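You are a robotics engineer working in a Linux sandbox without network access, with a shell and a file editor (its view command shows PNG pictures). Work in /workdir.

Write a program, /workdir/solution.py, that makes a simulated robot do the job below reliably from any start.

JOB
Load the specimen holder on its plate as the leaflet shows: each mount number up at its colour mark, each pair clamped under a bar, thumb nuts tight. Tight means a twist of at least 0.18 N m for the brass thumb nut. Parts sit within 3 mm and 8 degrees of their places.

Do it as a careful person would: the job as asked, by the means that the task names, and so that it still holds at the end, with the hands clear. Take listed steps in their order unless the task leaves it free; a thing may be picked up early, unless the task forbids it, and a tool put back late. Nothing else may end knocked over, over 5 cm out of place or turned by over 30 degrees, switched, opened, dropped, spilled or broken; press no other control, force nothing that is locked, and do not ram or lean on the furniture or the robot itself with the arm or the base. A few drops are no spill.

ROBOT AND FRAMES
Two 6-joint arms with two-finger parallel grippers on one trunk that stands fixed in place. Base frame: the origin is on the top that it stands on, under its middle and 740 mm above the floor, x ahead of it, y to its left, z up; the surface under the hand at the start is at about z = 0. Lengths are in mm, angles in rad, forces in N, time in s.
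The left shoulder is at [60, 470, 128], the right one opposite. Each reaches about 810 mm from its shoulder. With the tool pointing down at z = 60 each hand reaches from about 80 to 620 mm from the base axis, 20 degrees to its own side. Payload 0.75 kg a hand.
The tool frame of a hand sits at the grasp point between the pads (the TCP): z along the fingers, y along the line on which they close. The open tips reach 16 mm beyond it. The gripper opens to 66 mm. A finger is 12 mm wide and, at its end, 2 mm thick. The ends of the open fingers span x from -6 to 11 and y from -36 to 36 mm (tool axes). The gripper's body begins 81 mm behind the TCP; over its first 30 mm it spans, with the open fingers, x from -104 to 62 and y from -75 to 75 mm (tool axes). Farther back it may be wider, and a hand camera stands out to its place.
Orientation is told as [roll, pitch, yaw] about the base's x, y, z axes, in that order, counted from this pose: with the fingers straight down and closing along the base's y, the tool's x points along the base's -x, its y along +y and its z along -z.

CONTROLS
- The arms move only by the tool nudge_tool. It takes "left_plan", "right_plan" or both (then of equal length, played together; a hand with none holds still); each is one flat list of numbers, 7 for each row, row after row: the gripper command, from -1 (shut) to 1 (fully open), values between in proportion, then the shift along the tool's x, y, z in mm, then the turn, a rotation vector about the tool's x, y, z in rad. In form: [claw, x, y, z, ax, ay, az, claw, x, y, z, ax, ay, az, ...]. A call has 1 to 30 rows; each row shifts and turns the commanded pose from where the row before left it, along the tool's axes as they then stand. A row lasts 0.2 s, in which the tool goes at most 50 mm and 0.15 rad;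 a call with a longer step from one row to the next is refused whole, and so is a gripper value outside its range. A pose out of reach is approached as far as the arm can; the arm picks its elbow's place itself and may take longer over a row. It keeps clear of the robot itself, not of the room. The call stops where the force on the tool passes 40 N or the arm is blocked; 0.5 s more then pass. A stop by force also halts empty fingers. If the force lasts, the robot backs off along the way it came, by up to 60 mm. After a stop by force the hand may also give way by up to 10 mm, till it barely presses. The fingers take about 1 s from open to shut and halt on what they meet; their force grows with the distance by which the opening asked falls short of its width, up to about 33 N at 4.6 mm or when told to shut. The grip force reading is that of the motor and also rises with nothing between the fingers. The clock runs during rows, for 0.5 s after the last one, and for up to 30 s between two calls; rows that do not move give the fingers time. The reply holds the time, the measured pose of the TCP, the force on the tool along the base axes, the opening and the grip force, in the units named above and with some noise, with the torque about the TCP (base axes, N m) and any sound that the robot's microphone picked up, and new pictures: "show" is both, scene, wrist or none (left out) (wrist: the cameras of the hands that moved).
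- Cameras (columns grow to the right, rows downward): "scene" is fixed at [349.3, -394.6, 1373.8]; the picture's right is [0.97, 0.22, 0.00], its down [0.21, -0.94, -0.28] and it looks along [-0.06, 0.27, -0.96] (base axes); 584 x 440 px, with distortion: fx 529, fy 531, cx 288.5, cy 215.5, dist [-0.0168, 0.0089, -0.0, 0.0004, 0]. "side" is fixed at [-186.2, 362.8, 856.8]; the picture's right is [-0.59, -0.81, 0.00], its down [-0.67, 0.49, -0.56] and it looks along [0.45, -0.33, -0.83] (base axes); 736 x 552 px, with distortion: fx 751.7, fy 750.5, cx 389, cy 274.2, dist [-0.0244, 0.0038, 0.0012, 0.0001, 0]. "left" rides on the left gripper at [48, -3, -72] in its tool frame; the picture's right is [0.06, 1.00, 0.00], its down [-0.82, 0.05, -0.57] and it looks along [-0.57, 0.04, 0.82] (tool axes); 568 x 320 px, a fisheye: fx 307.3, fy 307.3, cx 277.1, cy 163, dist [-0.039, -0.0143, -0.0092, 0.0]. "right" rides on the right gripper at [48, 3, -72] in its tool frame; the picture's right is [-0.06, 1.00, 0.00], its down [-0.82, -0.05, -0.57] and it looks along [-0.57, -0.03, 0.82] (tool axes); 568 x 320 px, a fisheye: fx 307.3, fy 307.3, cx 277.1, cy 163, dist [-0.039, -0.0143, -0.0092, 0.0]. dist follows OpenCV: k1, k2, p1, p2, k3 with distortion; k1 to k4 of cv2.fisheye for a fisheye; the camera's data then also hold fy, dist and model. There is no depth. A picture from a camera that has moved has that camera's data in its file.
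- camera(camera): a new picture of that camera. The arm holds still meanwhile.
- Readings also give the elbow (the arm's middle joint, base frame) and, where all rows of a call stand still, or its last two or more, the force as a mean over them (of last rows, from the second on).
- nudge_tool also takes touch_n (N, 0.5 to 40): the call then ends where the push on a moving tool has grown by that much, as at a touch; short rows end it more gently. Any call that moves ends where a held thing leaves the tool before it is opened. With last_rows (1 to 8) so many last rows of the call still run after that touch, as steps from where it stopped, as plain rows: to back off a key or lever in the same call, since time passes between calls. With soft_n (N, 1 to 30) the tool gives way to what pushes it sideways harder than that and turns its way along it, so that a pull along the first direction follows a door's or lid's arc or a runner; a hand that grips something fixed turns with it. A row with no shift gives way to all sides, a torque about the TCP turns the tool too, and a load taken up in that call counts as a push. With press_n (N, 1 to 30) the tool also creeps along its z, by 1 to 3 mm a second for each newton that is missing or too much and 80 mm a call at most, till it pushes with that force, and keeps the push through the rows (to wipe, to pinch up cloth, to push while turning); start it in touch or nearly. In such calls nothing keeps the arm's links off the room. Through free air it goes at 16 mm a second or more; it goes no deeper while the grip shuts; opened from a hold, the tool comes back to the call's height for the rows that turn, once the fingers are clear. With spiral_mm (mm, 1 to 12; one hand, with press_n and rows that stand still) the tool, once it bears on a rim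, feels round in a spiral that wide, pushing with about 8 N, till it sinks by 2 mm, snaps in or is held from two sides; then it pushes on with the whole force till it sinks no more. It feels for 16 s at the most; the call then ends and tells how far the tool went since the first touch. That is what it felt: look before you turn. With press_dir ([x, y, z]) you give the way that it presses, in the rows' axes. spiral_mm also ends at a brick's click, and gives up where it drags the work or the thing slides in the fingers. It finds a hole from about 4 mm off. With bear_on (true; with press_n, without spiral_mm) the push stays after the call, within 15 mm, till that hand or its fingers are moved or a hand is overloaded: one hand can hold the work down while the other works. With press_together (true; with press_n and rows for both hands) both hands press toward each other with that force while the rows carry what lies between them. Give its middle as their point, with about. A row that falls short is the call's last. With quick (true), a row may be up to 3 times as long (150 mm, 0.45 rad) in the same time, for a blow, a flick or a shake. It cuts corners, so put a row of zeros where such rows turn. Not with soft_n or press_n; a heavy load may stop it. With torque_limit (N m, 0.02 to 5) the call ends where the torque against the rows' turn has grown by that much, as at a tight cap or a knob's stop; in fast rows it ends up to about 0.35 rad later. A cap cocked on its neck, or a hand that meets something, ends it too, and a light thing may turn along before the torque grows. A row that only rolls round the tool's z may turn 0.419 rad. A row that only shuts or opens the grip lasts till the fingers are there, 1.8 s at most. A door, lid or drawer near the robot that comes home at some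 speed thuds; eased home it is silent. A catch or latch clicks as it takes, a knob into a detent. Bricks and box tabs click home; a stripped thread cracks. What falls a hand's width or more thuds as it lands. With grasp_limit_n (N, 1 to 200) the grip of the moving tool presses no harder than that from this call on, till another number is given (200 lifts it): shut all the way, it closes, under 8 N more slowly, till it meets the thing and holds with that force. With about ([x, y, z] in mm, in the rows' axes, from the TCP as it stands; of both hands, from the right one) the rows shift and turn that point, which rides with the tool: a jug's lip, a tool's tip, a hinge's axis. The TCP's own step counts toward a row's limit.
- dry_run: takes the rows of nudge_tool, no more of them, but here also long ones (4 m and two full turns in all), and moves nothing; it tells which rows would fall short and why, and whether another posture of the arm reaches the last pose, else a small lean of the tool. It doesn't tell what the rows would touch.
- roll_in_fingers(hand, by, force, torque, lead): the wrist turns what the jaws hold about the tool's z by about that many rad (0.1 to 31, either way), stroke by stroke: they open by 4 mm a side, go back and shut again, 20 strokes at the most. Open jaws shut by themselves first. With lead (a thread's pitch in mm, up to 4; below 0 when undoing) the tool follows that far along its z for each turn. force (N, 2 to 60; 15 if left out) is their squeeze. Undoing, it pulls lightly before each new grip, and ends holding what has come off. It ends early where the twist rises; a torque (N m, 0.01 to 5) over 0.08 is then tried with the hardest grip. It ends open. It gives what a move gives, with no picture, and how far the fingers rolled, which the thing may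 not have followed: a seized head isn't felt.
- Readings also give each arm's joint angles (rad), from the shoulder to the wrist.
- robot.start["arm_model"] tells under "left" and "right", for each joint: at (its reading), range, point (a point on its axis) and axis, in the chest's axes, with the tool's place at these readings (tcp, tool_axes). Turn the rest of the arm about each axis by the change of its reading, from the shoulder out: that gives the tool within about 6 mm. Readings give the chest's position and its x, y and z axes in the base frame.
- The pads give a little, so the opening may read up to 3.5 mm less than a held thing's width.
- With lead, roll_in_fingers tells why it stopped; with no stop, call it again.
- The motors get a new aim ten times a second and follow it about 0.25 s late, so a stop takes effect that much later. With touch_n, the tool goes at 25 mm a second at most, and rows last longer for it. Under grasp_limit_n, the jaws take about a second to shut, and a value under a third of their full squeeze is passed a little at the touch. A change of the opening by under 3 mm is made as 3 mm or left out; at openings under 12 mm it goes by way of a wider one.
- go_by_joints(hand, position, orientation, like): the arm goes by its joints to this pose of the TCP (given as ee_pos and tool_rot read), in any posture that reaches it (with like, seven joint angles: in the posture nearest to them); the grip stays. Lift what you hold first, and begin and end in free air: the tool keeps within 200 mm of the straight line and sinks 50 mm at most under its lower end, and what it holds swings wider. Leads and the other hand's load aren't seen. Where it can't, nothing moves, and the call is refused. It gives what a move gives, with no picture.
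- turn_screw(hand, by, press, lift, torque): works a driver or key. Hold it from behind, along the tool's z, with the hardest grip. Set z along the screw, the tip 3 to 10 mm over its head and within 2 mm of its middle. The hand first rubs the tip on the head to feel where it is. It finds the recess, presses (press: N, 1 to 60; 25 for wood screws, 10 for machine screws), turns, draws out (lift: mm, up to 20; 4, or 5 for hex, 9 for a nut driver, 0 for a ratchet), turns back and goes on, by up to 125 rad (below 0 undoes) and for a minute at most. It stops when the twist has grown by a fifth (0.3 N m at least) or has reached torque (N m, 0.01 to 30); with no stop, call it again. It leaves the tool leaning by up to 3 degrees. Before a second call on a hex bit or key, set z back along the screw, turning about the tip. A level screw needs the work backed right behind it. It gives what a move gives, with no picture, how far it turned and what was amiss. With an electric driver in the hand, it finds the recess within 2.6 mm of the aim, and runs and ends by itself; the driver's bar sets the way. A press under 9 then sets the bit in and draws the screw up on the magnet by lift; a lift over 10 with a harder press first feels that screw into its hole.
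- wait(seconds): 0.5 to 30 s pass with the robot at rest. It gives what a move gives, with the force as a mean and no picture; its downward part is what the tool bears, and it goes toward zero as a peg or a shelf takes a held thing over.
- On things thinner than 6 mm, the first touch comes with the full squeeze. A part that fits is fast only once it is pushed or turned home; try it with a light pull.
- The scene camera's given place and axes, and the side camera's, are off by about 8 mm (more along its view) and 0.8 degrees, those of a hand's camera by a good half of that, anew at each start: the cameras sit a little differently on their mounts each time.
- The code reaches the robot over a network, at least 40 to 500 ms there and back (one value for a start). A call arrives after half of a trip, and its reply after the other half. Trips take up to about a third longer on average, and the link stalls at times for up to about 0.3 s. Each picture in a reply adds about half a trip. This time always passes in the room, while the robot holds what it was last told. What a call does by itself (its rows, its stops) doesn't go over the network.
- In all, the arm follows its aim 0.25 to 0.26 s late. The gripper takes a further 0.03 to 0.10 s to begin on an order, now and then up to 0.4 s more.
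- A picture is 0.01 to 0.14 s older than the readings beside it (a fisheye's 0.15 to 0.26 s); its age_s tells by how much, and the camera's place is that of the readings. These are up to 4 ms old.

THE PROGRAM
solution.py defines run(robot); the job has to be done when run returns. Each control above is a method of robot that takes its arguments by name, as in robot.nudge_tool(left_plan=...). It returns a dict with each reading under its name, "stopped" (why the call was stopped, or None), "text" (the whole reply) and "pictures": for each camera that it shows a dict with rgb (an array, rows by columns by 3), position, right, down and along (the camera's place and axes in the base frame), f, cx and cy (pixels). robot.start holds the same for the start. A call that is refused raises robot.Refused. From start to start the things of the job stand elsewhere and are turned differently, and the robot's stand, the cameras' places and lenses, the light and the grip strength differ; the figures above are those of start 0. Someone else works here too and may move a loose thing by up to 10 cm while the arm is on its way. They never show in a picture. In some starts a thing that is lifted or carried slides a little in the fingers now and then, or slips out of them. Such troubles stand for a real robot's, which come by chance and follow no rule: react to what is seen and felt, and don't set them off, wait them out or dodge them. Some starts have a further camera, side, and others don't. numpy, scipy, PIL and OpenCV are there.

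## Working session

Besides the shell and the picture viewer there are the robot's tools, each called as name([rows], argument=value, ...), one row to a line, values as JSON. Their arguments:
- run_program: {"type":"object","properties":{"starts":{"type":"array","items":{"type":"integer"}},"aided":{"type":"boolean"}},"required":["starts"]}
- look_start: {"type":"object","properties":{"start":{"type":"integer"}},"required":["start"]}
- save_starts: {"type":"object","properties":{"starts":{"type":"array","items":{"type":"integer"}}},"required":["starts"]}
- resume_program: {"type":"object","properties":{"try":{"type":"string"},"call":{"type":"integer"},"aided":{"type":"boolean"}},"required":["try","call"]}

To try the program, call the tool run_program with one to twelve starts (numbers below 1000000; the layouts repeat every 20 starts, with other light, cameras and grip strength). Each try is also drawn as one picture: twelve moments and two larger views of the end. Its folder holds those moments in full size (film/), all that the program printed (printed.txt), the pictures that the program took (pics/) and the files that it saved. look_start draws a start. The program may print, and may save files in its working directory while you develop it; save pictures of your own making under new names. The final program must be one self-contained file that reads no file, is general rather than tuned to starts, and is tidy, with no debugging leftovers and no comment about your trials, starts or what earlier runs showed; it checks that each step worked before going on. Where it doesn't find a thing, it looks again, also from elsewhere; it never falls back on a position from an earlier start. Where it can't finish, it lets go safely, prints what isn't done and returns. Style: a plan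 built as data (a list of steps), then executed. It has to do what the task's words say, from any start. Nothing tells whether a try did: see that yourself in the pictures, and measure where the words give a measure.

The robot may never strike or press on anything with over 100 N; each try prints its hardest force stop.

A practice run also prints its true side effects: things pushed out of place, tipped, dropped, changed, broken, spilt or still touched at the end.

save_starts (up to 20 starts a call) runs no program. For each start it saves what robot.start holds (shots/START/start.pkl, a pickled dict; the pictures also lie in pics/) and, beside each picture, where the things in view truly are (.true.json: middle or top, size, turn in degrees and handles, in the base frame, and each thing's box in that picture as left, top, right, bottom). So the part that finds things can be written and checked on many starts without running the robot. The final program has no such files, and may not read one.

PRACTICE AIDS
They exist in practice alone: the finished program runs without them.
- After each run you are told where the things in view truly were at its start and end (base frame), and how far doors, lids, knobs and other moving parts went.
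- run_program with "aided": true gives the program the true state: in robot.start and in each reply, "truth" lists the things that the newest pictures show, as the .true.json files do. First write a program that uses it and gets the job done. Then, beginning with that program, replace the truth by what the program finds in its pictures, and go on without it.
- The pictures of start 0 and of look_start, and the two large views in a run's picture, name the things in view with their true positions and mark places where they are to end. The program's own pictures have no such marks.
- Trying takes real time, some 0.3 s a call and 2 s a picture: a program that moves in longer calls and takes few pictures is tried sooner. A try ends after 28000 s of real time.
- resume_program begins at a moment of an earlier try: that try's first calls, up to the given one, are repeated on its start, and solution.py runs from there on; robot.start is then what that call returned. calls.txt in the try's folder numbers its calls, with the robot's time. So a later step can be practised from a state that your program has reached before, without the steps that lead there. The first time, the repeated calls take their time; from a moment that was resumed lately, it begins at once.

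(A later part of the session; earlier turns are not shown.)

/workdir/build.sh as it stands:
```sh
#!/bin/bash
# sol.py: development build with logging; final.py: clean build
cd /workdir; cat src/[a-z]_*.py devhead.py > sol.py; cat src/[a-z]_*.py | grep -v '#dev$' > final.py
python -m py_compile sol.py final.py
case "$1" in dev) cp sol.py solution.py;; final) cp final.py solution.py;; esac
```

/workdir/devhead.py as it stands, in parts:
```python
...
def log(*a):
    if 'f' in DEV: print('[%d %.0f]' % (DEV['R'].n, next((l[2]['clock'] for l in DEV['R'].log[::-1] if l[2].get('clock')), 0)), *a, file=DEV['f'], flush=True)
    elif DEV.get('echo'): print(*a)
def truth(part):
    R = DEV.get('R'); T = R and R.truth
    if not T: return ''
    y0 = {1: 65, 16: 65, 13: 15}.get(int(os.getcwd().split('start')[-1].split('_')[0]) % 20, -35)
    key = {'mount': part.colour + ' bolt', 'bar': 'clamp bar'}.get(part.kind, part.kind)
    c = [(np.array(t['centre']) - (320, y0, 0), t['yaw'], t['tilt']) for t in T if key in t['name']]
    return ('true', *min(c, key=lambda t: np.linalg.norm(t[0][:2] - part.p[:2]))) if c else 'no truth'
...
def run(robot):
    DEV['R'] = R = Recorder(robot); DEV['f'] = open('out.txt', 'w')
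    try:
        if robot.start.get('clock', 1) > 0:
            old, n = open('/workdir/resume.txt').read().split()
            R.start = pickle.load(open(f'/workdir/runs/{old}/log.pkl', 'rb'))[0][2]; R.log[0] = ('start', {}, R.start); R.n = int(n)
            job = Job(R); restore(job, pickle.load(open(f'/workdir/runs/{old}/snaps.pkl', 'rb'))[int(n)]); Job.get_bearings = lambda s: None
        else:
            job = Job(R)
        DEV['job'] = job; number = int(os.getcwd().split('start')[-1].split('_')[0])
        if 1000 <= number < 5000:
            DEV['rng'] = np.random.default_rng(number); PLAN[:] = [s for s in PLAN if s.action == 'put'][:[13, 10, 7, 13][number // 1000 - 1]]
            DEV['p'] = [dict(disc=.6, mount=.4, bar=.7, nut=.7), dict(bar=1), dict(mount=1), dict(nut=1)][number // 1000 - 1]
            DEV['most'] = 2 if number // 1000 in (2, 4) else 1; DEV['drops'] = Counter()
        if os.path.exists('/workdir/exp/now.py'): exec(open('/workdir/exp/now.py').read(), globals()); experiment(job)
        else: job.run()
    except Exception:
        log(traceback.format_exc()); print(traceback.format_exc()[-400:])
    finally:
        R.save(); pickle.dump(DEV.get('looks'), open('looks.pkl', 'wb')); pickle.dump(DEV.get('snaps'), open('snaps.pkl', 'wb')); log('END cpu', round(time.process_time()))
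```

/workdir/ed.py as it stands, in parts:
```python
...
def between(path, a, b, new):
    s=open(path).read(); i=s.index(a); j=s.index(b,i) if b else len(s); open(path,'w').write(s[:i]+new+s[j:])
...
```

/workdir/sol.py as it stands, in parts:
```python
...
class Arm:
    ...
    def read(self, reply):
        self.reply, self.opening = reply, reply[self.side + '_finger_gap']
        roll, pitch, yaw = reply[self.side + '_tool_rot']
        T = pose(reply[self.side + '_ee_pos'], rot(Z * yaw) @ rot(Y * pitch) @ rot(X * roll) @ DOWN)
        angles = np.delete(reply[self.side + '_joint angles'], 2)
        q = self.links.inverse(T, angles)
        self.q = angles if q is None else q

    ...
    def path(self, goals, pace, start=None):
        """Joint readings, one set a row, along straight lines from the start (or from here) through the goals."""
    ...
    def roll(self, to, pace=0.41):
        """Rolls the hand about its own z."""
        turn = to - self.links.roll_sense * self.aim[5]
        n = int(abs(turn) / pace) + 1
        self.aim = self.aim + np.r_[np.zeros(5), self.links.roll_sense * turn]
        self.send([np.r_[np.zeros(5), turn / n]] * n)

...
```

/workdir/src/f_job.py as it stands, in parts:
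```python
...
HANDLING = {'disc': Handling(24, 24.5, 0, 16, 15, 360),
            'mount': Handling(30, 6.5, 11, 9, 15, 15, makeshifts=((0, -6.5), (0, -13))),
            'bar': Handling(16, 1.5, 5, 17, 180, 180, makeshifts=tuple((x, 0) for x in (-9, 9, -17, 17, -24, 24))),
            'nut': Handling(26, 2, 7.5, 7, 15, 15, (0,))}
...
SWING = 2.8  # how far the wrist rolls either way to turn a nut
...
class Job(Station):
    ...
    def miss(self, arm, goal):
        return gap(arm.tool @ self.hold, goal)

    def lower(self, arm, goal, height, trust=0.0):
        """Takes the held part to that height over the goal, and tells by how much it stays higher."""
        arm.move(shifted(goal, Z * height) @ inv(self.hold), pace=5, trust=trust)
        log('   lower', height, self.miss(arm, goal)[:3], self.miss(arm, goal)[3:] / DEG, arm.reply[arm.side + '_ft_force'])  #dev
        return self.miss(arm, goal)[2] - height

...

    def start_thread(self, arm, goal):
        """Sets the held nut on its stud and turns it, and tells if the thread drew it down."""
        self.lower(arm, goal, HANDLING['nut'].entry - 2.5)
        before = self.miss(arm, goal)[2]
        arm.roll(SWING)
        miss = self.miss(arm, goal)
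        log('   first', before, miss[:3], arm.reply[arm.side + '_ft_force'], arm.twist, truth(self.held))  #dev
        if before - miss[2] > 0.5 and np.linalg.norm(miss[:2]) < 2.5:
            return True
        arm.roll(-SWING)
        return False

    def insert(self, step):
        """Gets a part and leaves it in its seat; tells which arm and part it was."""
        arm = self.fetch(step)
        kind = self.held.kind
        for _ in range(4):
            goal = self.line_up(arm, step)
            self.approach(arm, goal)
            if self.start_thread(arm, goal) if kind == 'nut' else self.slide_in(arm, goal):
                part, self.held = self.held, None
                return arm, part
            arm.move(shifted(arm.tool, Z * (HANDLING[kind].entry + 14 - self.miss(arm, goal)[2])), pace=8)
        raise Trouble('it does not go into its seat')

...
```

```bash
cd /workdir && cp -r src bak/src_041 && cat ed.py && python - <<'E'
from ed import *
between(F,'''    def start_thread(self, arm, goal):''','''    def insert(self, step):''','''    def start_thread(self, arm, goal):
        """Sets the held nut on its stud and gives it a first turn, and tells if it came down far enough for that."""
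        if self.lower(arm, goal, HANDLING['nut'].entry - 2.5) > 5:
            return False
        before = self.miss(arm, goal)[2]  #dev
        arm.roll(SWING)
        log('   first', before, self.miss(arm, goal)[:3], arm.reply[arm.side + '_ft_force'], arm.twist, truth(self.held))  #dev
        return True

''')
s=open('devhead.py').read()
s=s.replace("if 1000 <= number < 5000:","if 1000 <= number < 5000 and not os.path.exists('/workdir/exp/normal'):")
open('devhead.py','w').write(s)
E
sed -n '/def start_thread/,/def sits/p' src/f_job.py; ls exp; python tq.py 041
```

```text
def sub(path, a, b, n=1):
    s=open(path).read(); assert s.count(a)>=1, (path,a); assert n!=1 or s.count(a)==1,(path,a,s.count(a)); open(path,'w').write(s.replace(a,b))
def between(path, a, b, new):
    s=open(path).read(); i=s.index(a); j=s.index(b,i) if b else len(s); open(path,'w').write(s[:i]+new+s[j:])
A,B,C,D,E,F=['/workdir/src/'+n for n in ('a_geom.py','b_view.py','c_arm.py','d_parts.py','e_station.py','f_job.py')]
    def start_thread(self, arm, goal):
        """Sets the held nut on its stud and gives it a first turn, and tells if it came down far enough for that."""
        if self.lower(arm, goal, HANDLING['nut'].entry - 2.5) > 5:
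            return False
        before = self.miss(arm, goal)[2]  #dev
        arm.roll(SWING)
        log('   first', before, self.miss(arm, goal)[:3], arm.reply[arm.side + '_ft_force'], arm.twist, truth(self.held))  #dev
        return True

    def insert(self, step):
        """Gets a part and leaves it in its seat; tells which arm and part it was."""
        arm = self.fetch(step)
        kind = self.held.kind
        for _ in range(4):
            goal = self.line_up(arm, step)
            self.approach(arm, goal)
            if self.start_thread(arm, goal) if kind == 'nut' else self.slide_in(arm, goal):
                part, self.held = self.held, None
                return arm, part
            arm.move(shifted(arm.tool, Z * (HANDLING[kind].entry + 14 - self.miss(arm, goal)[2])), pace=8)
        raise Trouble('it does not go into its seat')

    def put(self, step):
        """Puts a part into its seat and makes sure that it sits there."""
        kind = step.sort[0]
        place = self.host().T @ shifted(step.seat, Z * STARTED * (kind == 'nut'))
        caught = [t for t in self.find(step.sort) if kind == 'nut' and np.linalg.norm(t.p - place[:3, 3]) < 9]
        arm, part = (self.arms[min(self.busy)], caught[0]) if caught else self.insert(step)
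        part.T = place
        self.placed.append(part)
        if caught:  # the thread may hold it, so it is not lifted off again
            self.loose.remove(part)
        else:
            self.let_go(arm, HANDLING[kind].width)
        if not self.confirm(arm, part):
            self.placed.remove(part)
            self.lost = part
            raise Trouble('it is not at its place')
        return part

    def sits(self, view, part):
b1.py
c_arm2.py
fa.py
fb.py
fc.py
flip.py
fric.py
n1.py
n2.py
n3.py
n4.py
oa.py
one.py
one2.py
s1.py
ta.py
trim.py
```

View /workdir/v/m.png

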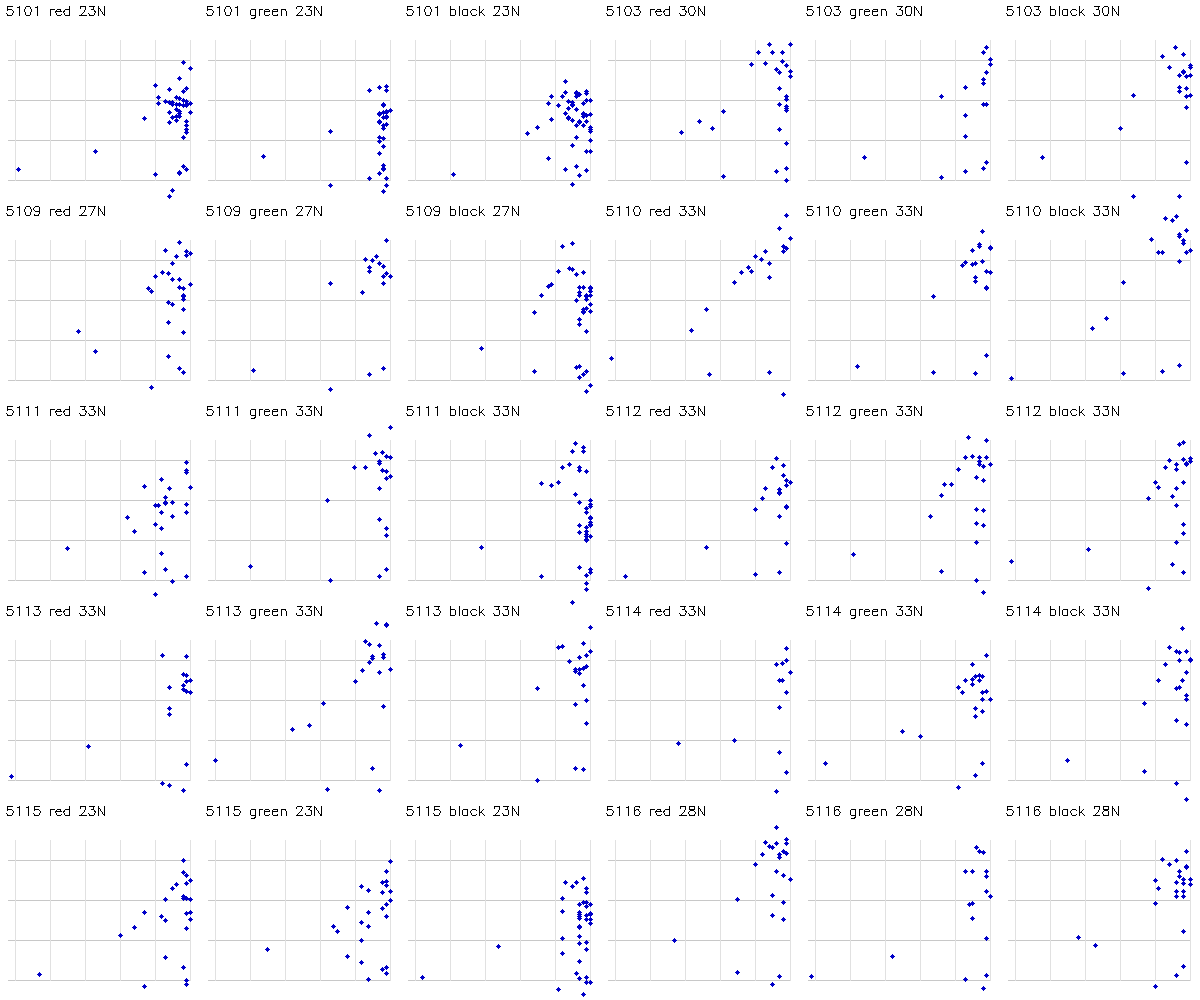

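```bash
cd /workdir && touch exp/normal && ./build.sh dev && ls exp/now.py 2>&1
```

```text
ls: cannot access 'exp/now.py': No such file or directory
```

run_program(starts=[2013,4017,4016], aided=true)

```text
start 2013: the program ran to its end; ended at 1135 s after 834 calls; force stops 0; side effects: none; picture: runs/042_start2013/film.png
truly, at the start (base frame, mm): six-place holder disc middle [320.0, 210.0, 41.0], turned -90.0 degrees; red bolt section mount middle [302.0, -119.0, 23.0], turned 81.0 degrees; red bolt section mount middle [378.0, -258.0, 23.0], turned -139.0 degrees; mount clamp bar middle [265.0, 350.0, 25.0], turned -90.0 degrees; green bolt section mount middle [360.0, -185.0, 23.0], turned -90.0 degrees; green bolt section mount middle [270.0, -245.0, 23.0], turned -90.0 degrees; mount clamp bar middle [320.0, 350.0, 25.0], turned -90.0 degrees; black bolt section mount middle [360.0, -125.0, 23.0], turned -90.0 degrees; black bolt section mount middle [270.0, -185.0, 23.0], turned -90.0 degrees; mount clamp bar middle [375.0, 350.0, 25.0], turned -90.0 degrees; brass thumb nut middle [224.0, -300.0, 20.0], turned -180.0 degrees; brass thumb nut middle [345.0, -366.0, 20.0], turned -22.0 degrees; brass thumb nut middle [421.0, -320.0, 20.0], turned 139.0 degrees; orange cloth middle [279.0, -482.0, 22.0], its own corners [[346.0, -455.0, 17.0], [326.0, -567.0, 22.0], [333.0, -511.0, 52.0], [242.0, -396.0, 1.0]], 22% lying open
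truly, at the end (base frame, mm): six-place holder disc middle [319.0, 15.0, 45.0], turned -91.0 degrees; red bolt section mount middle [279.0, -6.0, 38.0], turned 92.0 degrees; red bolt section mount middle [280.0, 39.0, 38.0], turned -67.0 degrees; mount clamp bar middle [280.0, 16.0, 54.0], turned -91.0 degrees; green bolt section mount middle [358.0, -8.0, 38.0], turned -119.0 degrees; green bolt section mount middle [319.0, -29.0, 38.0], turned -77.0 degrees; mount clamp bar middle [338.0, -19.0, 54.0], turned 29.0 degrees; black bolt section mount middle [358.0, 38.0, 38.0], turned -58.0 degrees; black bolt section mount middle [319.0, 61.0, 38.0], turned 178.0 degrees; mount clamp bar middle [338.0, 49.0, 54.0], turned -31.0 degrees; brass thumb nut middle [338.0, -19.0, 66.0], turned -16.0 degrees; brass thumb nut middle [339.0, 49.0, 66.0], turned 128.0 degrees; brass thumb nut middle [280.0, 16.0, 66.0], turned -15.0 degrees; orange cloth middle [279.0, -482.0, 22.0], its own corners [[346.0, -455.0, 17.0], [326.0, -567.0, 22.0], [333.0, -511.0, 52.0], [242.0, -396.0, 1.0]], 22% lying open; specimen holder work board middle [310.0, 15.0, 10.0], turned -90.0 degrees; loading plate middle [319.0, 15.0, 26.0], turned -90.0 degrees

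start 4017: the program ran to its end; ended at 1507 s after 903 calls; force stops 0; side effects: none; picture: runs/042_start4017/film.png
truly, at the start (base frame, mm): six-place holder disc middle [320.0, 160.0, 41.0], turned -90.0 degrees; red bolt section mount middle [270.0, -175.0, 23.0], turned -90.0 degrees; red bolt section mount middle [433.0, -297.0, 23.0], turned -76.0 degrees; mount clamp bar middle [265.0, 300.0, 25.0], turned -90.0 degrees; green bolt section mount middle [405.0, -236.0, 23.0], turned 118.0 degrees; green bolt section mount middle [246.0, -302.0, 23.0], turned -40.0 degrees; mount clamp bar middle [320.0, 300.0, 25.0], turned -90.0 degrees; black bolt section mount middle [391.0, -160.0, 23.0], turned -156.0 degrees; black bolt section mount middle [270.0, -235.0, 23.0], turned -90.0 degrees; mount clamp bar middle [375.0, 300.0, 25.0], turned -90.0 degrees; brass thumb nut middle [207.0, -356.0, 20.0], turned 26.0 degrees; brass thumb nut middle [315.0, -375.0, 20.0], turned 141.0 degrees; brass thumb nut middle [378.0, -325.0, 20.0], turned -107.0 degrees; orange cloth middle [279.0, -532.0, 22.0], its own corners [[346.0, -505.0, 17.0], [326.0, -617.0, 22.0], [333.0, -561.0, 52.0], [242.0, -446.0, 1.0]], 22% lying open
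truly, at the end (base frame, mm): six-place holder disc middle [320.0, -35.0, 45.0], turned -91.0 degrees; red bolt section mount middle [281.0, -11.0, 38.0], turned -47.0 degrees; red bolt section mount middle [280.0, -56.0, 38.0], turned -108.0 degrees; mount clamp bar middle [281.0, -34.0, 54.0], turned -91.0 degrees; green bolt section mount middle [358.0, -58.0, 38.0], turned 130.0 degrees; green bolt section mount middle [319.0, -79.0, 38.0], turned -25.0 degrees; mount clamp bar middle [340.0, -1.0, 54.0], turned -31.0 degrees; black bolt section mount middle [321.0, 11.0, 38.0], turned -49.0 degrees; black bolt section mount middle [359.0, -13.0, 38.0], turned -14.0 degrees; mount clamp bar middle [338.0, -68.0, 54.0], turned -151.0 degrees; brass thumb nut middle [339.0, -69.0, 66.0], turned -169.0 degrees; brass thumb nut middle [340.0, -1.0, 66.0], turned 12.0 degrees; brass thumb nut middle [281.0, -34.0, 66.0], turned 90.0 degrees; orange cloth middle [279.0, -532.0, 22.0], its own corners [[346.0, -505.0, 17.0], [326.0, -617.0, 22.0], [333.0, -561.0, 52.0], [242.0, -446.0, 1.0]], 22% lying open; loading plate middle [320.0, -35.0, 26.0], turned -90.0 degrees; specimen holder work board middle [310.0, -35.0, 10.0], turned -90.0 degrees
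bar over the black pair: it cannot be got hold of

start 4016: the program ran to its end; ended at 1389 s after 834 calls; force stops 0; side effects: none; picture: runs/042_start4016/film.png
truly, at the start (base frame, mm): six-place holder disc middle [320.0, 260.0, 41.0], turned -90.0 degrees; red bolt section mount middle [250.0, -75.0, 23.0], turned 22.0 degrees; red bolt section mount middle [453.0, -228.0, 17.0], turned 38.0 degrees; mount clamp bar middle [265.0, 400.0, 25.0], turned -90.0 degrees; green bolt section mount middle [362.0, -156.0, 23.0], turned -21.0 degrees; green bolt section mount middle [300.0, -217.0, 23.0], turned 163.0 degrees; mount clamp bar middle [320.0, 400.0, 25.0], turned -90.0 degrees; black bolt section mount middle [360.0, -75.0, 23.0], turned -90.0 degrees; black bolt section mount middle [270.0, -135.0, 23.0], turned -90.0 degrees; mount clamp bar middle [375.0, 400.0, 25.0], turned -90.0 degrees; brass thumb nut middle [242.0, -268.0, 20.0], turned -78.0 degrees; brass thumb nut middle [329.0, -314.0, 20.0], turned 37.0 degrees; brass thumb nut middle [442.0, -350.0, 13.0], turned -167.0 degrees; orange cloth middle [279.0, -432.0, 22.0], its own corners [[346.0, -405.0, 17.0], [326.0, -517.0, 22.0], [333.0, -461.0, 52.0], [242.0, -346.0, 1.0]], 22% lying open; loading plate middle [320.0, 65.0, 26.0], turned -90.0 degrees; specimen holder leaflet middle [545.0, 65.0, 133.0], turned -90.0 degrees
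truly, at the end (base frame, mm): six-place holder disc middle [320.0, 65.0, 45.0], turned -91.0 degrees; red bolt section mount middle [281.0, 88.0, 38.0], turned 21.0 degrees; red bolt section mount middle [280.0, 43.0, 38.0], turned 105.0 degrees; mount clamp bar middle [339.0, 31.0, 54.0], turned 30.0 degrees; green bolt section mount middle [358.0, 42.0, 38.0], turned 9.0 degrees; green bolt section mount middle [319.0, 20.0, 38.0], turned 177.0 degrees; mount clamp bar middle [339.0, 99.0, 54.0], turned -31.0 degrees; black bolt section mount middle [358.0, 87.0, 38.0], turned 134.0 degrees; black bolt section mount middle [320.0, 110.0, 38.0], turned -16.0 degrees; mount clamp bar middle [280.0, 65.0, 54.0], turned -90.0 degrees; brass thumb nut middle [281.0, 66.0, 66.0], turned 129.0 degrees; brass thumb nut middle [339.0, 31.0, 66.0], turned -98.0 degrees; brass thumb nut middle [339.0, 99.0, 66.0], turned 44.0 degrees; orange cloth middle [279.0, -432.0, 22.0], its own corners [[346.0, -405.0, 17.0], [326.0, -517.0, 22.0], [333.0, -461.0, 52.0], [242.0, -346.0, 1.0]], 22% lying open; specimen holder work board middle [310.0, 65.0, 10.0], turned -90.0 degrees; loading plate middle [320.0, 65.0, 26.0], turned -90.0 degrees
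```

```bash
cd /workdir && python tq.py 042; for d in runs/042*; do echo $d; grep -E "wrench|TROUBLE|STEP nut tight" $d/out.txt | cut -c1-130; done
```

```text
runs/042_start2013
[246 444] STEP nut tight over the red pair
[371 585]    wrench [0.19 0.17 0.18] [ 0.43 -0.77  0.03] [-1.4, -6.9, 1.0] 24.4
[380 593]    wrench [0.11 0.17 0.2  0.18 0.17] [-0.41 -0.29 -0.42] [0.2, 1.6, 0.3] 24.9
[389 602]    wrench [0.11 0.18 0.22 0.19 0.15] [ 0.4  -0.91  0.21] [-0.5, -0.5, 3.0] 24.9
[399 610]    wrench [0.09 0.1  0.18 0.21 0.16 0.12] [-1.82 -0.9  -0.49] [0.4, 2.3, -0.1] 24.9
[408 620]    wrench [0.05 0.09 0.2  0.15 0.17] [-1.04 -0.93 -0.29] [-1.8, -4.9, 0.8] 24.9
[418 630]    wrench [0.09 0.09 0.18 0.24 0.17 0.1 ] [-0.77 -0.49 -0.41] [0.9, 2.8, -0.5] 24.9
[439 672] STEP nut tight over the green pair
[556 806]    wrench [0.19 0.13 0.17] [-1.48 -0.9  -0.11] [2.5, 3.3, 0.1] 24.9
[565 815]    wrench [0.19 0.11 0.18] [-0.9   0.07  0.11] [-0.3, 0.0, -1.2] 24.9
[572 821]    wrench [0.17 0.14 0.13] [-1.67 -0.99  0.02] [0.2, 2.6, 1.8] 24.9
[581 830]    wrench [0.13 0.19 0.15 0.07] [-0.31 -0.63 -0.19] [3.6, 5.0, 0.6] 24.9
[588 836]    wrench [0.19 0.18 0.16] [ 0.12 -0.28 -0.11] [-2.1, -2.2, 0.0] 24.9
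[596 844]    wrench [0.19 0.19 0.1  0.12] [-1.48 -0.62 -0.31] [0.6, 2.3, -0.4] 24.9
[604 852]    wrench [0.12 0.2  0.17 0.16] [-0.53 -0.62  0.19] [-0.5, -1.5, 2.3] 24.9
[613 860]    wrench [0.16 0.19 0.19 0.16 0.11] [-1.04 -1.12 -0.42] [3.4, 5.3, 0.4] 24.9
[649 933] STEP nut tight over the black pair
[777 1076]    wrench [0.16 0.17 0.07 0.04] [-1.01 -0.68 -0.12] [1.4, -0.8, -0.2] 24.6
[785 1083]    wrench [0.14 0.11 0.08] [-0.48 -0.31  0.11] [2.4, -4.3, 0.0] 24.9
[792 1090]    wrench [0.17 0.14 0.12] [-1.17 -0.75  0.19] [2.4, -2.2, 0.5] 24.9
[801 1098]    wrench [0.14 0.12 0.09] [-1.18 -0.56 -0.4 ] [3.6, -5.0, 0.7] 24.9
[809 1106]    wrench [0.1  0.14 0.09 0.06] [ 0.67 -0.9   0.12] [-1.2, 1.9, 0.9] 24.6
[816 1112]    wrench [0.14 0.12 0.12] [-1.4  -0.27 -0.51] [0.2, -0.6, -0.2] 24.9
[823 1119]    wrench [0.16 0.15 0.1 ] [-0.08 -0.88 -0.08] [-1.0, 2.1, -0.3] 24.9
[830 1126]    wrench [0.2  0.15 0.12] [-0.58 -0.41 -0.18] [4.2, -5.1, -0.3] 24.9
runs/042_start4016
[252 541] STEP nut tight over the red pair
[373 689]    wrench [0.2  0.17 0.25 0.18 0.2 ] [-0.89 -0.79 -0.15] [1.9, -3.4, 0.9] 24.8
[383 699]    wrench [0.19 0.19 0.24 0.18 0.12] [-0.86 -0.15  0.02] [2.5, -4.5, -0.1] 24.8
[393 709]    wrench [0.12 0.14 0.22 0.22 0.18 0.14] [-0.25 -1.05  0.31] [-1.5, 1.7, -0.3] 24.8
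[431 787] STEP nut tight over the green pair
[556 938]    wrench [0.18 0.18 0.2  0.2  0.22 0.16 0.18] [-0.71 -0.72  0.52] [1.0, -2.3, 2.9] 24.8
[567 950]    wrench [0.1  0.08 0.1  0.23 0.2  0.22] [-1.48 -1.08  0.01] [-0.4, 1.5, 0.9] 24.5
[578 961]    wrench [0.09 0.06 0.13 0.17 0.16 0.13] [-0.92 -0.36 -0.48] [3.0, -4.6, -0.1] 24.5
[591 974]    wrench [0.11 0.01 0.11 0.18 0.22 0.17 0.16] [-1.22 -0.51  0.33] [1.0, -1.6, 1.6] 24.8
[689 1212] STEP nut tight over the black pair
[808 1357]    wrench [0.2  0.2  0.24 0.2  0.16] [-1.78 -1.04 -0.09] [1.0, 0.0, -0.8] 24.5
[819 1368]    wrench [0.11 0.12 0.19 0.24 0.2  0.12] [-1.44 -0.89 -0.26] [2.7, -2.2, -0.6] 24.8
[830 1380]    wrench [0.1  0.15 0.15 0.23 0.17 0.16] [-1.91 -0.98 -0.29] [0.6, -1.5, 0.5] 24.8
runs/042_start4017
[222 484] TROUBLE it cannot be got hold of None
[280 643] STEP nut tight over the red pair
[398 805]    wrench [0.17 0.18 0.2  0.12 0.1 ] [-0.81 -0.78  0.11] [1.2, 1.1, -0.2] 24.8
[407 816]    wrench [0.11 0.16 0.2  0.14 0.13] [ 0.71 -1.24 -0.29] [-1.8, -1.6, -0.5] 24.8
[419 830]    wrench [0.11 0.17 0.15 0.27 0.19 0.2 ] [-1.34 -1.44 -0.13] [-0.3, 2.6, 0.2] 24.8
[430 842]    wrench [0.14 0.1  0.18 0.2  0.18 0.13] [-1.94 -1.5  -0.74] [1.1, 2.7, -0.4] 24.8
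[439 853]    wrench [0.15 0.09 0.14] [-0.86 -0.73 -0.23] [2.6, 4.2, 0.2] 25.1
[449 864]    wrench [0.15 0.16 0.16 0.2  0.17 0.16] [-0.94 -1.41 -0.03] [-2.0, -3.5, -0.1] 24.8
[460 878]    wrench [0.16 0.12 0.17 0.2  0.21 0.17 0.15] [-2.24 -0.99 -0.21] [0.6, 4.1, -0.3] 24.8
[467 886]    wrench [0.18 0.12 0.16] [ 0.19 -0.46  0.01] [-0.8, -2.6, -0.3] 25.1
[487 935] STEP nut tight over the green pair
[611 1105]    wrench [0.12 0.14 0.15 0.23 0.25 0.2 ] [-2.36 -0.91  0.08] [1.4, 2.7, -0.5] 24.6
[625 1121]    wrench [0.11 0.14 0.08 0.15 0.2  0.25 0.25 0.15 0.18] [-1.48 -0.72 -0.72] [2.6, 3.8, -0.2] 24.8
[633 1131]    wrench [0.15 0.12 0.06] [-0.75 -0.23 -0.22] [3.5, 4.1, 0.9] 24.6
[640 1139]    wrench [0.16 0.15 0.07] [ 0.66 -0.72 -0.32] [-1.8, -4.5, 0.3] 24.6
[648 1148]    wrench [0.16 0.16 0.1 ] [-1.9  -0.53 -0.33] [1.5, 2.5, -0.1] 24.6
[656 1158]    wrench [0.15 0.13 0.06] [-0.45 -0.57  0.08] [4.5, 4.5, 0.6] 24.6
[665 1168]    wrench [0.13 0.16 0.11 0.13] [-1.04 -0.25 -0.25] [2.8, 4.2, -0.2] 24.6
[672 1176]    wrench [0.14 0.1  0.11] [-1.7  -0.51 -0.52] [-1.2, -1.7, 0.6] 24.6
[693 1226] STEP nut tight over the black pair
[830 1411]    wrench [0.15 0.05 0.12] [-0.28 -0.96 -0.41] [4.1, 5.9, -0.3] 24.6
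[842 1424]    wrench [0.11 0.11 0.13 0.16 0.2  0.25 0.2 ] [-2.58 -1.48 -1.36] [1.2, 2.4, -0.9] 24.6
[855 1440]    wrench [0.12 0.13 0.04 0.1  0.16 0.23 0.18 0.15] [-2.65 -0.32 -0.73] [-0.8, 1.3, -1.1] 24.8
[863 1449]    wrench [0.16 0.17 0.14 0.11] [ 1.01 -0.95  0.  ] [-0.8, -1.7, 1.0] 24.6
[871 1458]    wrench [0.14 0.15 0.15 0.09] [-1.96 -0.74  0.52] [1.2, 1.7, -0.7] 24.6
[880 1469]    wrench [0.2  0.16 0.09] [-1.51 -0.46 -0.23] [0.7, 2.0, -0.9] 24.8
[888 1478]    wrench [0.16 0.11 0.15] [-0.56 -0.75 -0.52] [2.3, 3.7, 0.6] 24.8
[898 1490]    wrench [0.17 0.17 0.14 0.11] [-0.47 -0.48  0.1 ] [-0.7, 0.0, -0.2] 24.6
```

View /workdir/v/m.png

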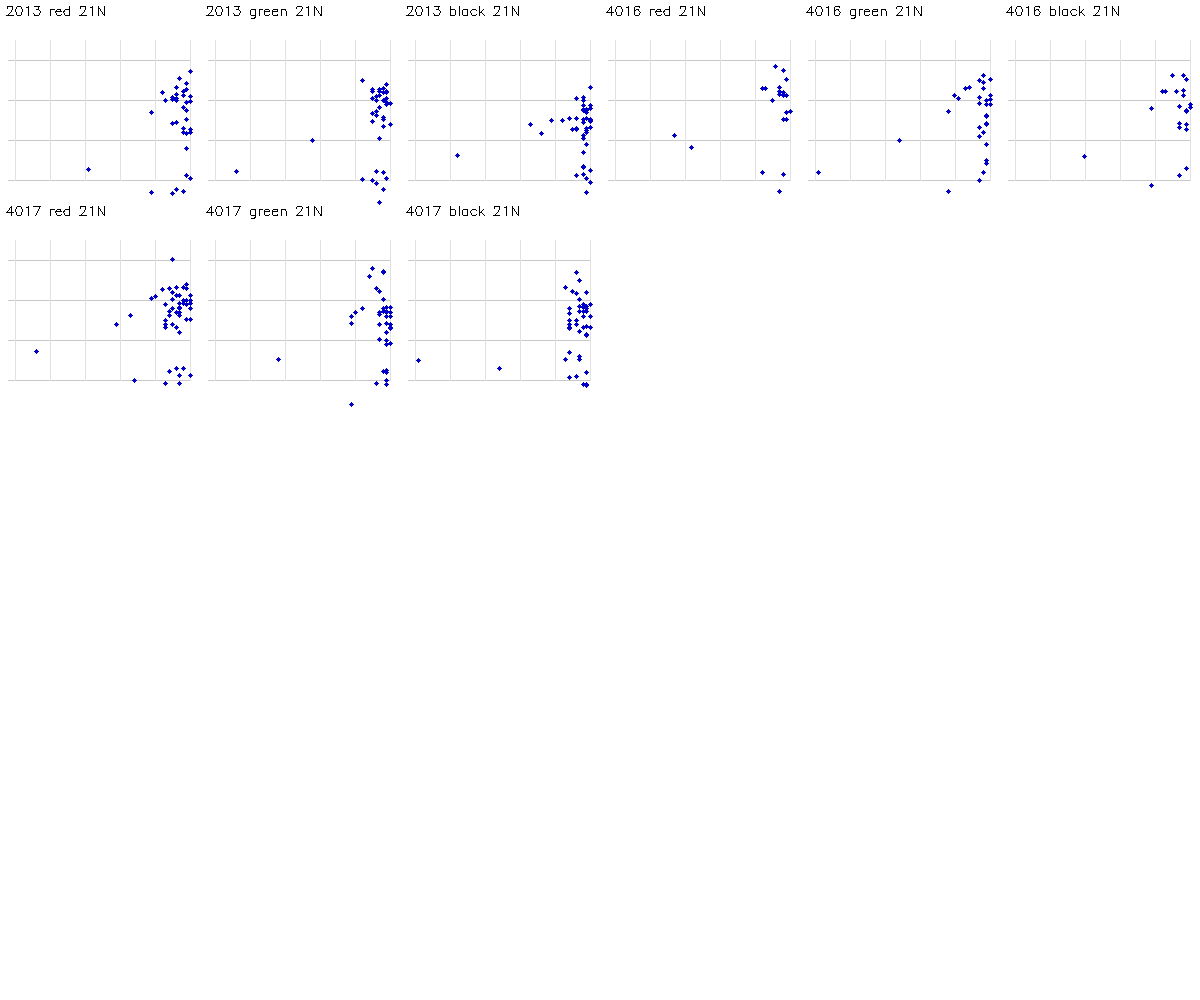

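```bash
cd /workdir && for f in n1 n2 n3 n4; do echo "== $f"; cat exp/$f.py; done; grep -n "'nut'" src/*.py | head -20; grep -l roll_in_fingers runs/*/calls.txt | head; cat rec.py
```

```text
== n1
import numpy as np
def run(robot):
    f=open('out.txt','w')
    def show(tag,r):
        T=r.get('truth',[]); nut=[t for t in T if 'nut' in t['name'] and t['centre'][2]>50]; b=[t for t in T if 'disc' in t['name']]
        print(tag,r['left_ee_pos'],r['left_tool_rot'],r['left_joint angles'][6],'F',r['left_ft_force'],'T',r['left_torque'],r['left_finger_gap'],r['left_grasp_force'],[(t['centre'],t['yaw']) for t in nut+b],r['stopped'],[l for l in r['text'].split('\n') if 'sound' in l or 'heard' in l],file=f,flush=True)
    robot.camera(camera='left')
    show('grip',robot.nudge_tool(left_plan=[-1,0,0,0,0,0,0]*2,grasp_limit_n=200))
    for i in range(26):
        show(i,robot.nudge_tool(left_plan=[-1,0,0,0,0,0,0.2,-1,0,0,0,0,0,0]))
    robot.camera(camera='left')
    show('open',robot.nudge_tool(left_plan=[0.2,0,0,0,0,0,0]*2))
== n2
import numpy as np
def run(robot):
    f=open('out.txt','w'); S={'c':2.794}
    def show(tag,r):
        T=r.get('truth',[]); nut=[t for t in T if 'nut' in t['name'] and t['centre'][2]>50]; b=[t for t in T if 'disc' in t['name']]
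        print(tag,r['left_ee_pos'],r['left_joint angles'][6],'lag %.3f'%(r['left_joint angles'][6]-S['c']),'F',r['left_ft_force'],'T',r['left_torque'][2],r['left_finger_gap'],r['left_grasp_force'],[(t['centre'],t['yaw']) for t in nut],r['stopped'] or '',[l for l in r['text'].split('\n') if 'sound' in l or 'heard' in l or 'roll' in l],file=f,flush=True)
    def roll(a,n=1,g=-1,**k):
        S['c']-=a
        r=robot.nudge_tool(left_plan=[g,0,0,0,0,0,a/n]*n,**k); show('roll %.2f'%a,r); return r
    robot.camera(camera='left')
    show('grip',robot.nudge_tool(left_plan=[-1,0,0,0,0,0,0]*2,grasp_limit_n=200))
    roll(3.9,12)
    for i in range(24): roll(0.05)
    show('open',robot.nudge_tool(left_plan=[0.2,0,0,0,0,0,0]*2))
    roll(-2,6,0.2)
    r=robot.roll_in_fingers(hand='left',by=2,force=40,torque=0.2,lead=1.0); show('builtin',r); print(r['text'],file=f)
    r=robot.roll_in_fingers(hand='left',by=2,force=60,torque=0.5,lead=1.0); show('builtin',r); print(r['text'],file=f)
== n3
import numpy as np
def run(robot):
    f=open('out.txt','w')
    def show(tag,r):
        T=r.get('truth',[]); nut=[t for t in T if 'nut' in t['name'] and t['centre'][2]>50 or 'disc' in t['name']]
        print(tag,r['clock'],r['left_ee_pos'],r['left_tool_rot'],r['left_joint angles'],'F',r['left_ft_force'],'T',r['left_torque'][2],r['left_finger_gap'],r['left_grasp_force'],[(t['centre'],t['yaw']) for t in nut],r['stopped'] or '',r['text'].split('chest axes')[1].split('\n')[1:],[k for k in r if not k.startswith(('left','right'))],file=f,flush=True)
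    robot.camera(camera='left')
    show('0',robot.nudge_tool(left_plan=[-1,0,0,0,0,0,0]))
    for i in range(6):
        r=robot.roll_in_fingers(hand='left',by=10,force=15,torque=0.24,lead=1.0); show('builtin',r)
        if r['stopped']: break
    show('still',robot.nudge_tool(left_plan=[0.2,0,0,0,0,0,0]*2))
    show('up',robot.nudge_tool(left_plan=[0.2,0,0,-10,0,0,0]*3+[0.2,0,0,0,0,0,0]))
== n4
import numpy as np
def run(robot):
    f=open('out.txt','w'); S={}
    def show(tag,r):
        T=r.get('truth',[]); nut=[t for t in T if 'nut' in t['name'] and t['centre'][2]>50 or 'disc' in t['name']]
        print(tag,r['right_ee_pos'],r['right_joint angles'][6],'F',r['right_ft_force'],'T',r['right_torque'][2],r['right_finger_gap'],r['right_grasp_force'],[(t['centre'][:2],t['yaw']) for t in nut],r['stopped'] or '',file=f,flush=True)
    def roll(a,n=1,g=-1,quiet=False,**k):
        r=robot.nudge_tool(right_plan=[g,0,0,0,0,0,a/n]*n,**k)
        if not quiet: show('roll %.2f/%d'%(a,n),r)
        return r
    def regrip(back):
        roll(0,2,0.1,True); roll(-back,int(back/0.41)+1,0.1,True); roll(0,2,-1,True)
    robot.camera(camera='right')
    roll(0)
    regrip(0.6)
    for i in range(8): roll(0.04)
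    regrip(0.32); roll(0.2)
    regrip(0.2); roll(0.41)
    regrip(0.41); roll(0.41)
    regrip(0.41); roll(0.41)
    regrip(0.41); roll(0.82,2)
    regrip(0.82); roll(0.82,2)
    regrip(0.82); roll(1.64,4)
    regrip(1.64); roll(1.64,4)
    regrip(1.64)
    for i in range(8): roll(0.04)
    roll(0,2,0.1)
    for t in (0.18,0.22):
        r=robot.roll_in_fingers(hand='right',by=0.6,force=40,torque=t,lead=1.0); show('builtin %.2f'%t,r)
src/a_geom.py:338:SHAPES = {'disc': disc_shape(), 'mount': mount_shape(), 'nut': nut_shape(), 'bar': bar_shape()}
src/d_parts.py:15:         ('mount', 'black'): 2, ('nut', 'brass'): 3}
src/d_parts.py:16:LIKENESS = {'disc': 0.57, 'mount': 0.72, 'bar': 0.7, 'nut': 0.67}  # the least score of a true find
src/d_parts.py:97:    if part.kind not in ('mount', 'nut') or abs(facing) < 0.25 or not in_sight(view, P[2], others, 1).all():
src/d_parts.py:99:    if part.kind == 'nut':  # its top is plain, its underside has a collar
src/d_parts.py:236:            'nut': [[np.eye(3)], turned(30, [30, 60, 120, 150]) + turned(20, [90]) + [rot(Y * np.pi)]]}[kind]
src/f_job.py:20:            'nut': Handling(26, 2, 7.5, 7, 15, 15, (0,))}
src/f_job.py:45:PLAN += [Step(f'nut {what} over the {c} pair', action, ('nut', 'brass'), pose(p + Z * (LEDGE + 39.5)))
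src/f_job.py:337:        offset = self.placing(arm, part, self.hold, nearly_home, how.turns, wrist=-SWING * (part.kind == 'nut'))[1]
src/f_job.py:386:        if self.lower(arm, goal, HANDLING['nut'].entry - 2.5) > 5:
src/f_job.py:400:            if self.start_thread(arm, goal) if kind == 'nut' else self.slide_in(arm, goal):
src/f_job.py:409:        place = self.host().T @ shifted(step.seat, Z * STARTED * (kind == 'nut'))
src/f_job.py:410:        caught = [t for t in self.find(step.sort) if kind == 'nut' and np.linalg.norm(t.p - place[:3, 3]) < 9]
src/f_job.py:450:        how = HANDLING['nut']
src/f_job.py:494:        ways = [(*self.placing(arm, nut, STRAIGHT['nut'], seat, 15, wrist=-SWING), arm) for arm in self.arms.values()]
src/f_job.py:498:        arm.grip = HANDLING['nut'].width + 9
src/f_job.py:499:        self.travel(arm, shifted(nut.T @ offset, 32 * Z) @ inv(STRAIGHT['nut']))
src/f_job.py:514:        self.let_go(arm, HANDLING['nut'].width)
runs/009_start1/calls.txt
runs/017_start1/calls.txt
runs/018_start1/calls.txt
runs/021_start2/calls.txt
"""Development: records or replays a robot."""
import pickle, time, os, numpy as np, cv2
class Recorder:
    def __init__(s,robot):
        s._r=robot; s.start=robot.start; s.Refused=robot.Refused; s.log=[('start',{},robot.start)]; s.truth=robot.start.get('truth'); s.n=0
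    def __getattr__(s,name):
        f=getattr(s._r,name)
        def call(**k):
            try: r=f(**k)
            except s.Refused as e:
                print('REFUSED',name,e); s.log.append((name,k,{'refused':str(e)})); raise
            s.n+=1
            c=dict(r); c['pictures']={a:{x:y for x,y in p.items() if x!='rgb'} for a,p in r.get('pictures',{}).items()}; c['n']=s.n
            s.log.append((name,k,c))
            if r.get('truth'): s.truth=r['truth']
            if r.get('stopped') and 'left the tool' not in r['stopped'] or 'out of reach' in r.get('text',''): print(f'  [{s.n}] {name} stopped:',r.get('stopped'),[x for x in r if 'reach' in x])
            return r
        return call
    def save(s): pickle.dump(s.log,open('log.pkl','wb'))
class Refused(Exception): pass
class End(BaseException): pass
import glob, functools
@functools.cache
def files(run):
    log=pickle.load(open(run+'/log.pkl','rb'))
    F=sorted((f for f in glob.glob(run+'/pics/*.png') if '/000_' not in f),key=lambda f:int(os.path.basename(f).split('_')[0]))
    N=[r['n'] for n,k,r in log[1:] if r.get('pictures')]
    return dict(zip(N,F[-len(N):]))
def fill(run,r):
    for a,p in r.get('pictures',{}).items():
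        if 'rgb' not in p: p['rgb']=cv2.imread(files(run)[r['n']])[...,::-1].copy()
    return r
class Replay:
    Refused=Refused
    def __init__(s,run):
        s.run=run; s.log=pickle.load(open(run+'/log.pkl','rb')); s.start=s.log[0][2]; s.i=0; s.n=0; s.truth=s.start.get('truth')
    def __getattr__(s,name):
        def call(**k):
            # pictures are matched in order; moves take the recorded readings up to the next picture
            if s.i+1>=len(s.log): raise End()
            n,kk,r=s.log[s.i+1]
            if name=='camera':
                while n!='camera':
                    s.i+=1
                    if s.i+1>=len(s.log): raise End()
                    n,kk,r=s.log[s.i+1]
                if kk!=k: print('replay diverges',s.i,kk,k); raise End()
            elif n=='camera':
                j=s.i
                while s.log[j][0]=='camera': j-=1
                return s.log[j][2]
            s.i+=1; s.n=r.get('n',s.n)
            if 'refused' in r: raise Refused(r['refused'])
            if r.get('truth'): s.truth=r['truth']
            return fill(s.run,{**r,'pictures':{a:dict(p) for a,p in r.get('pictures',{}).items()}})
        return call
    def save(s): pass
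```

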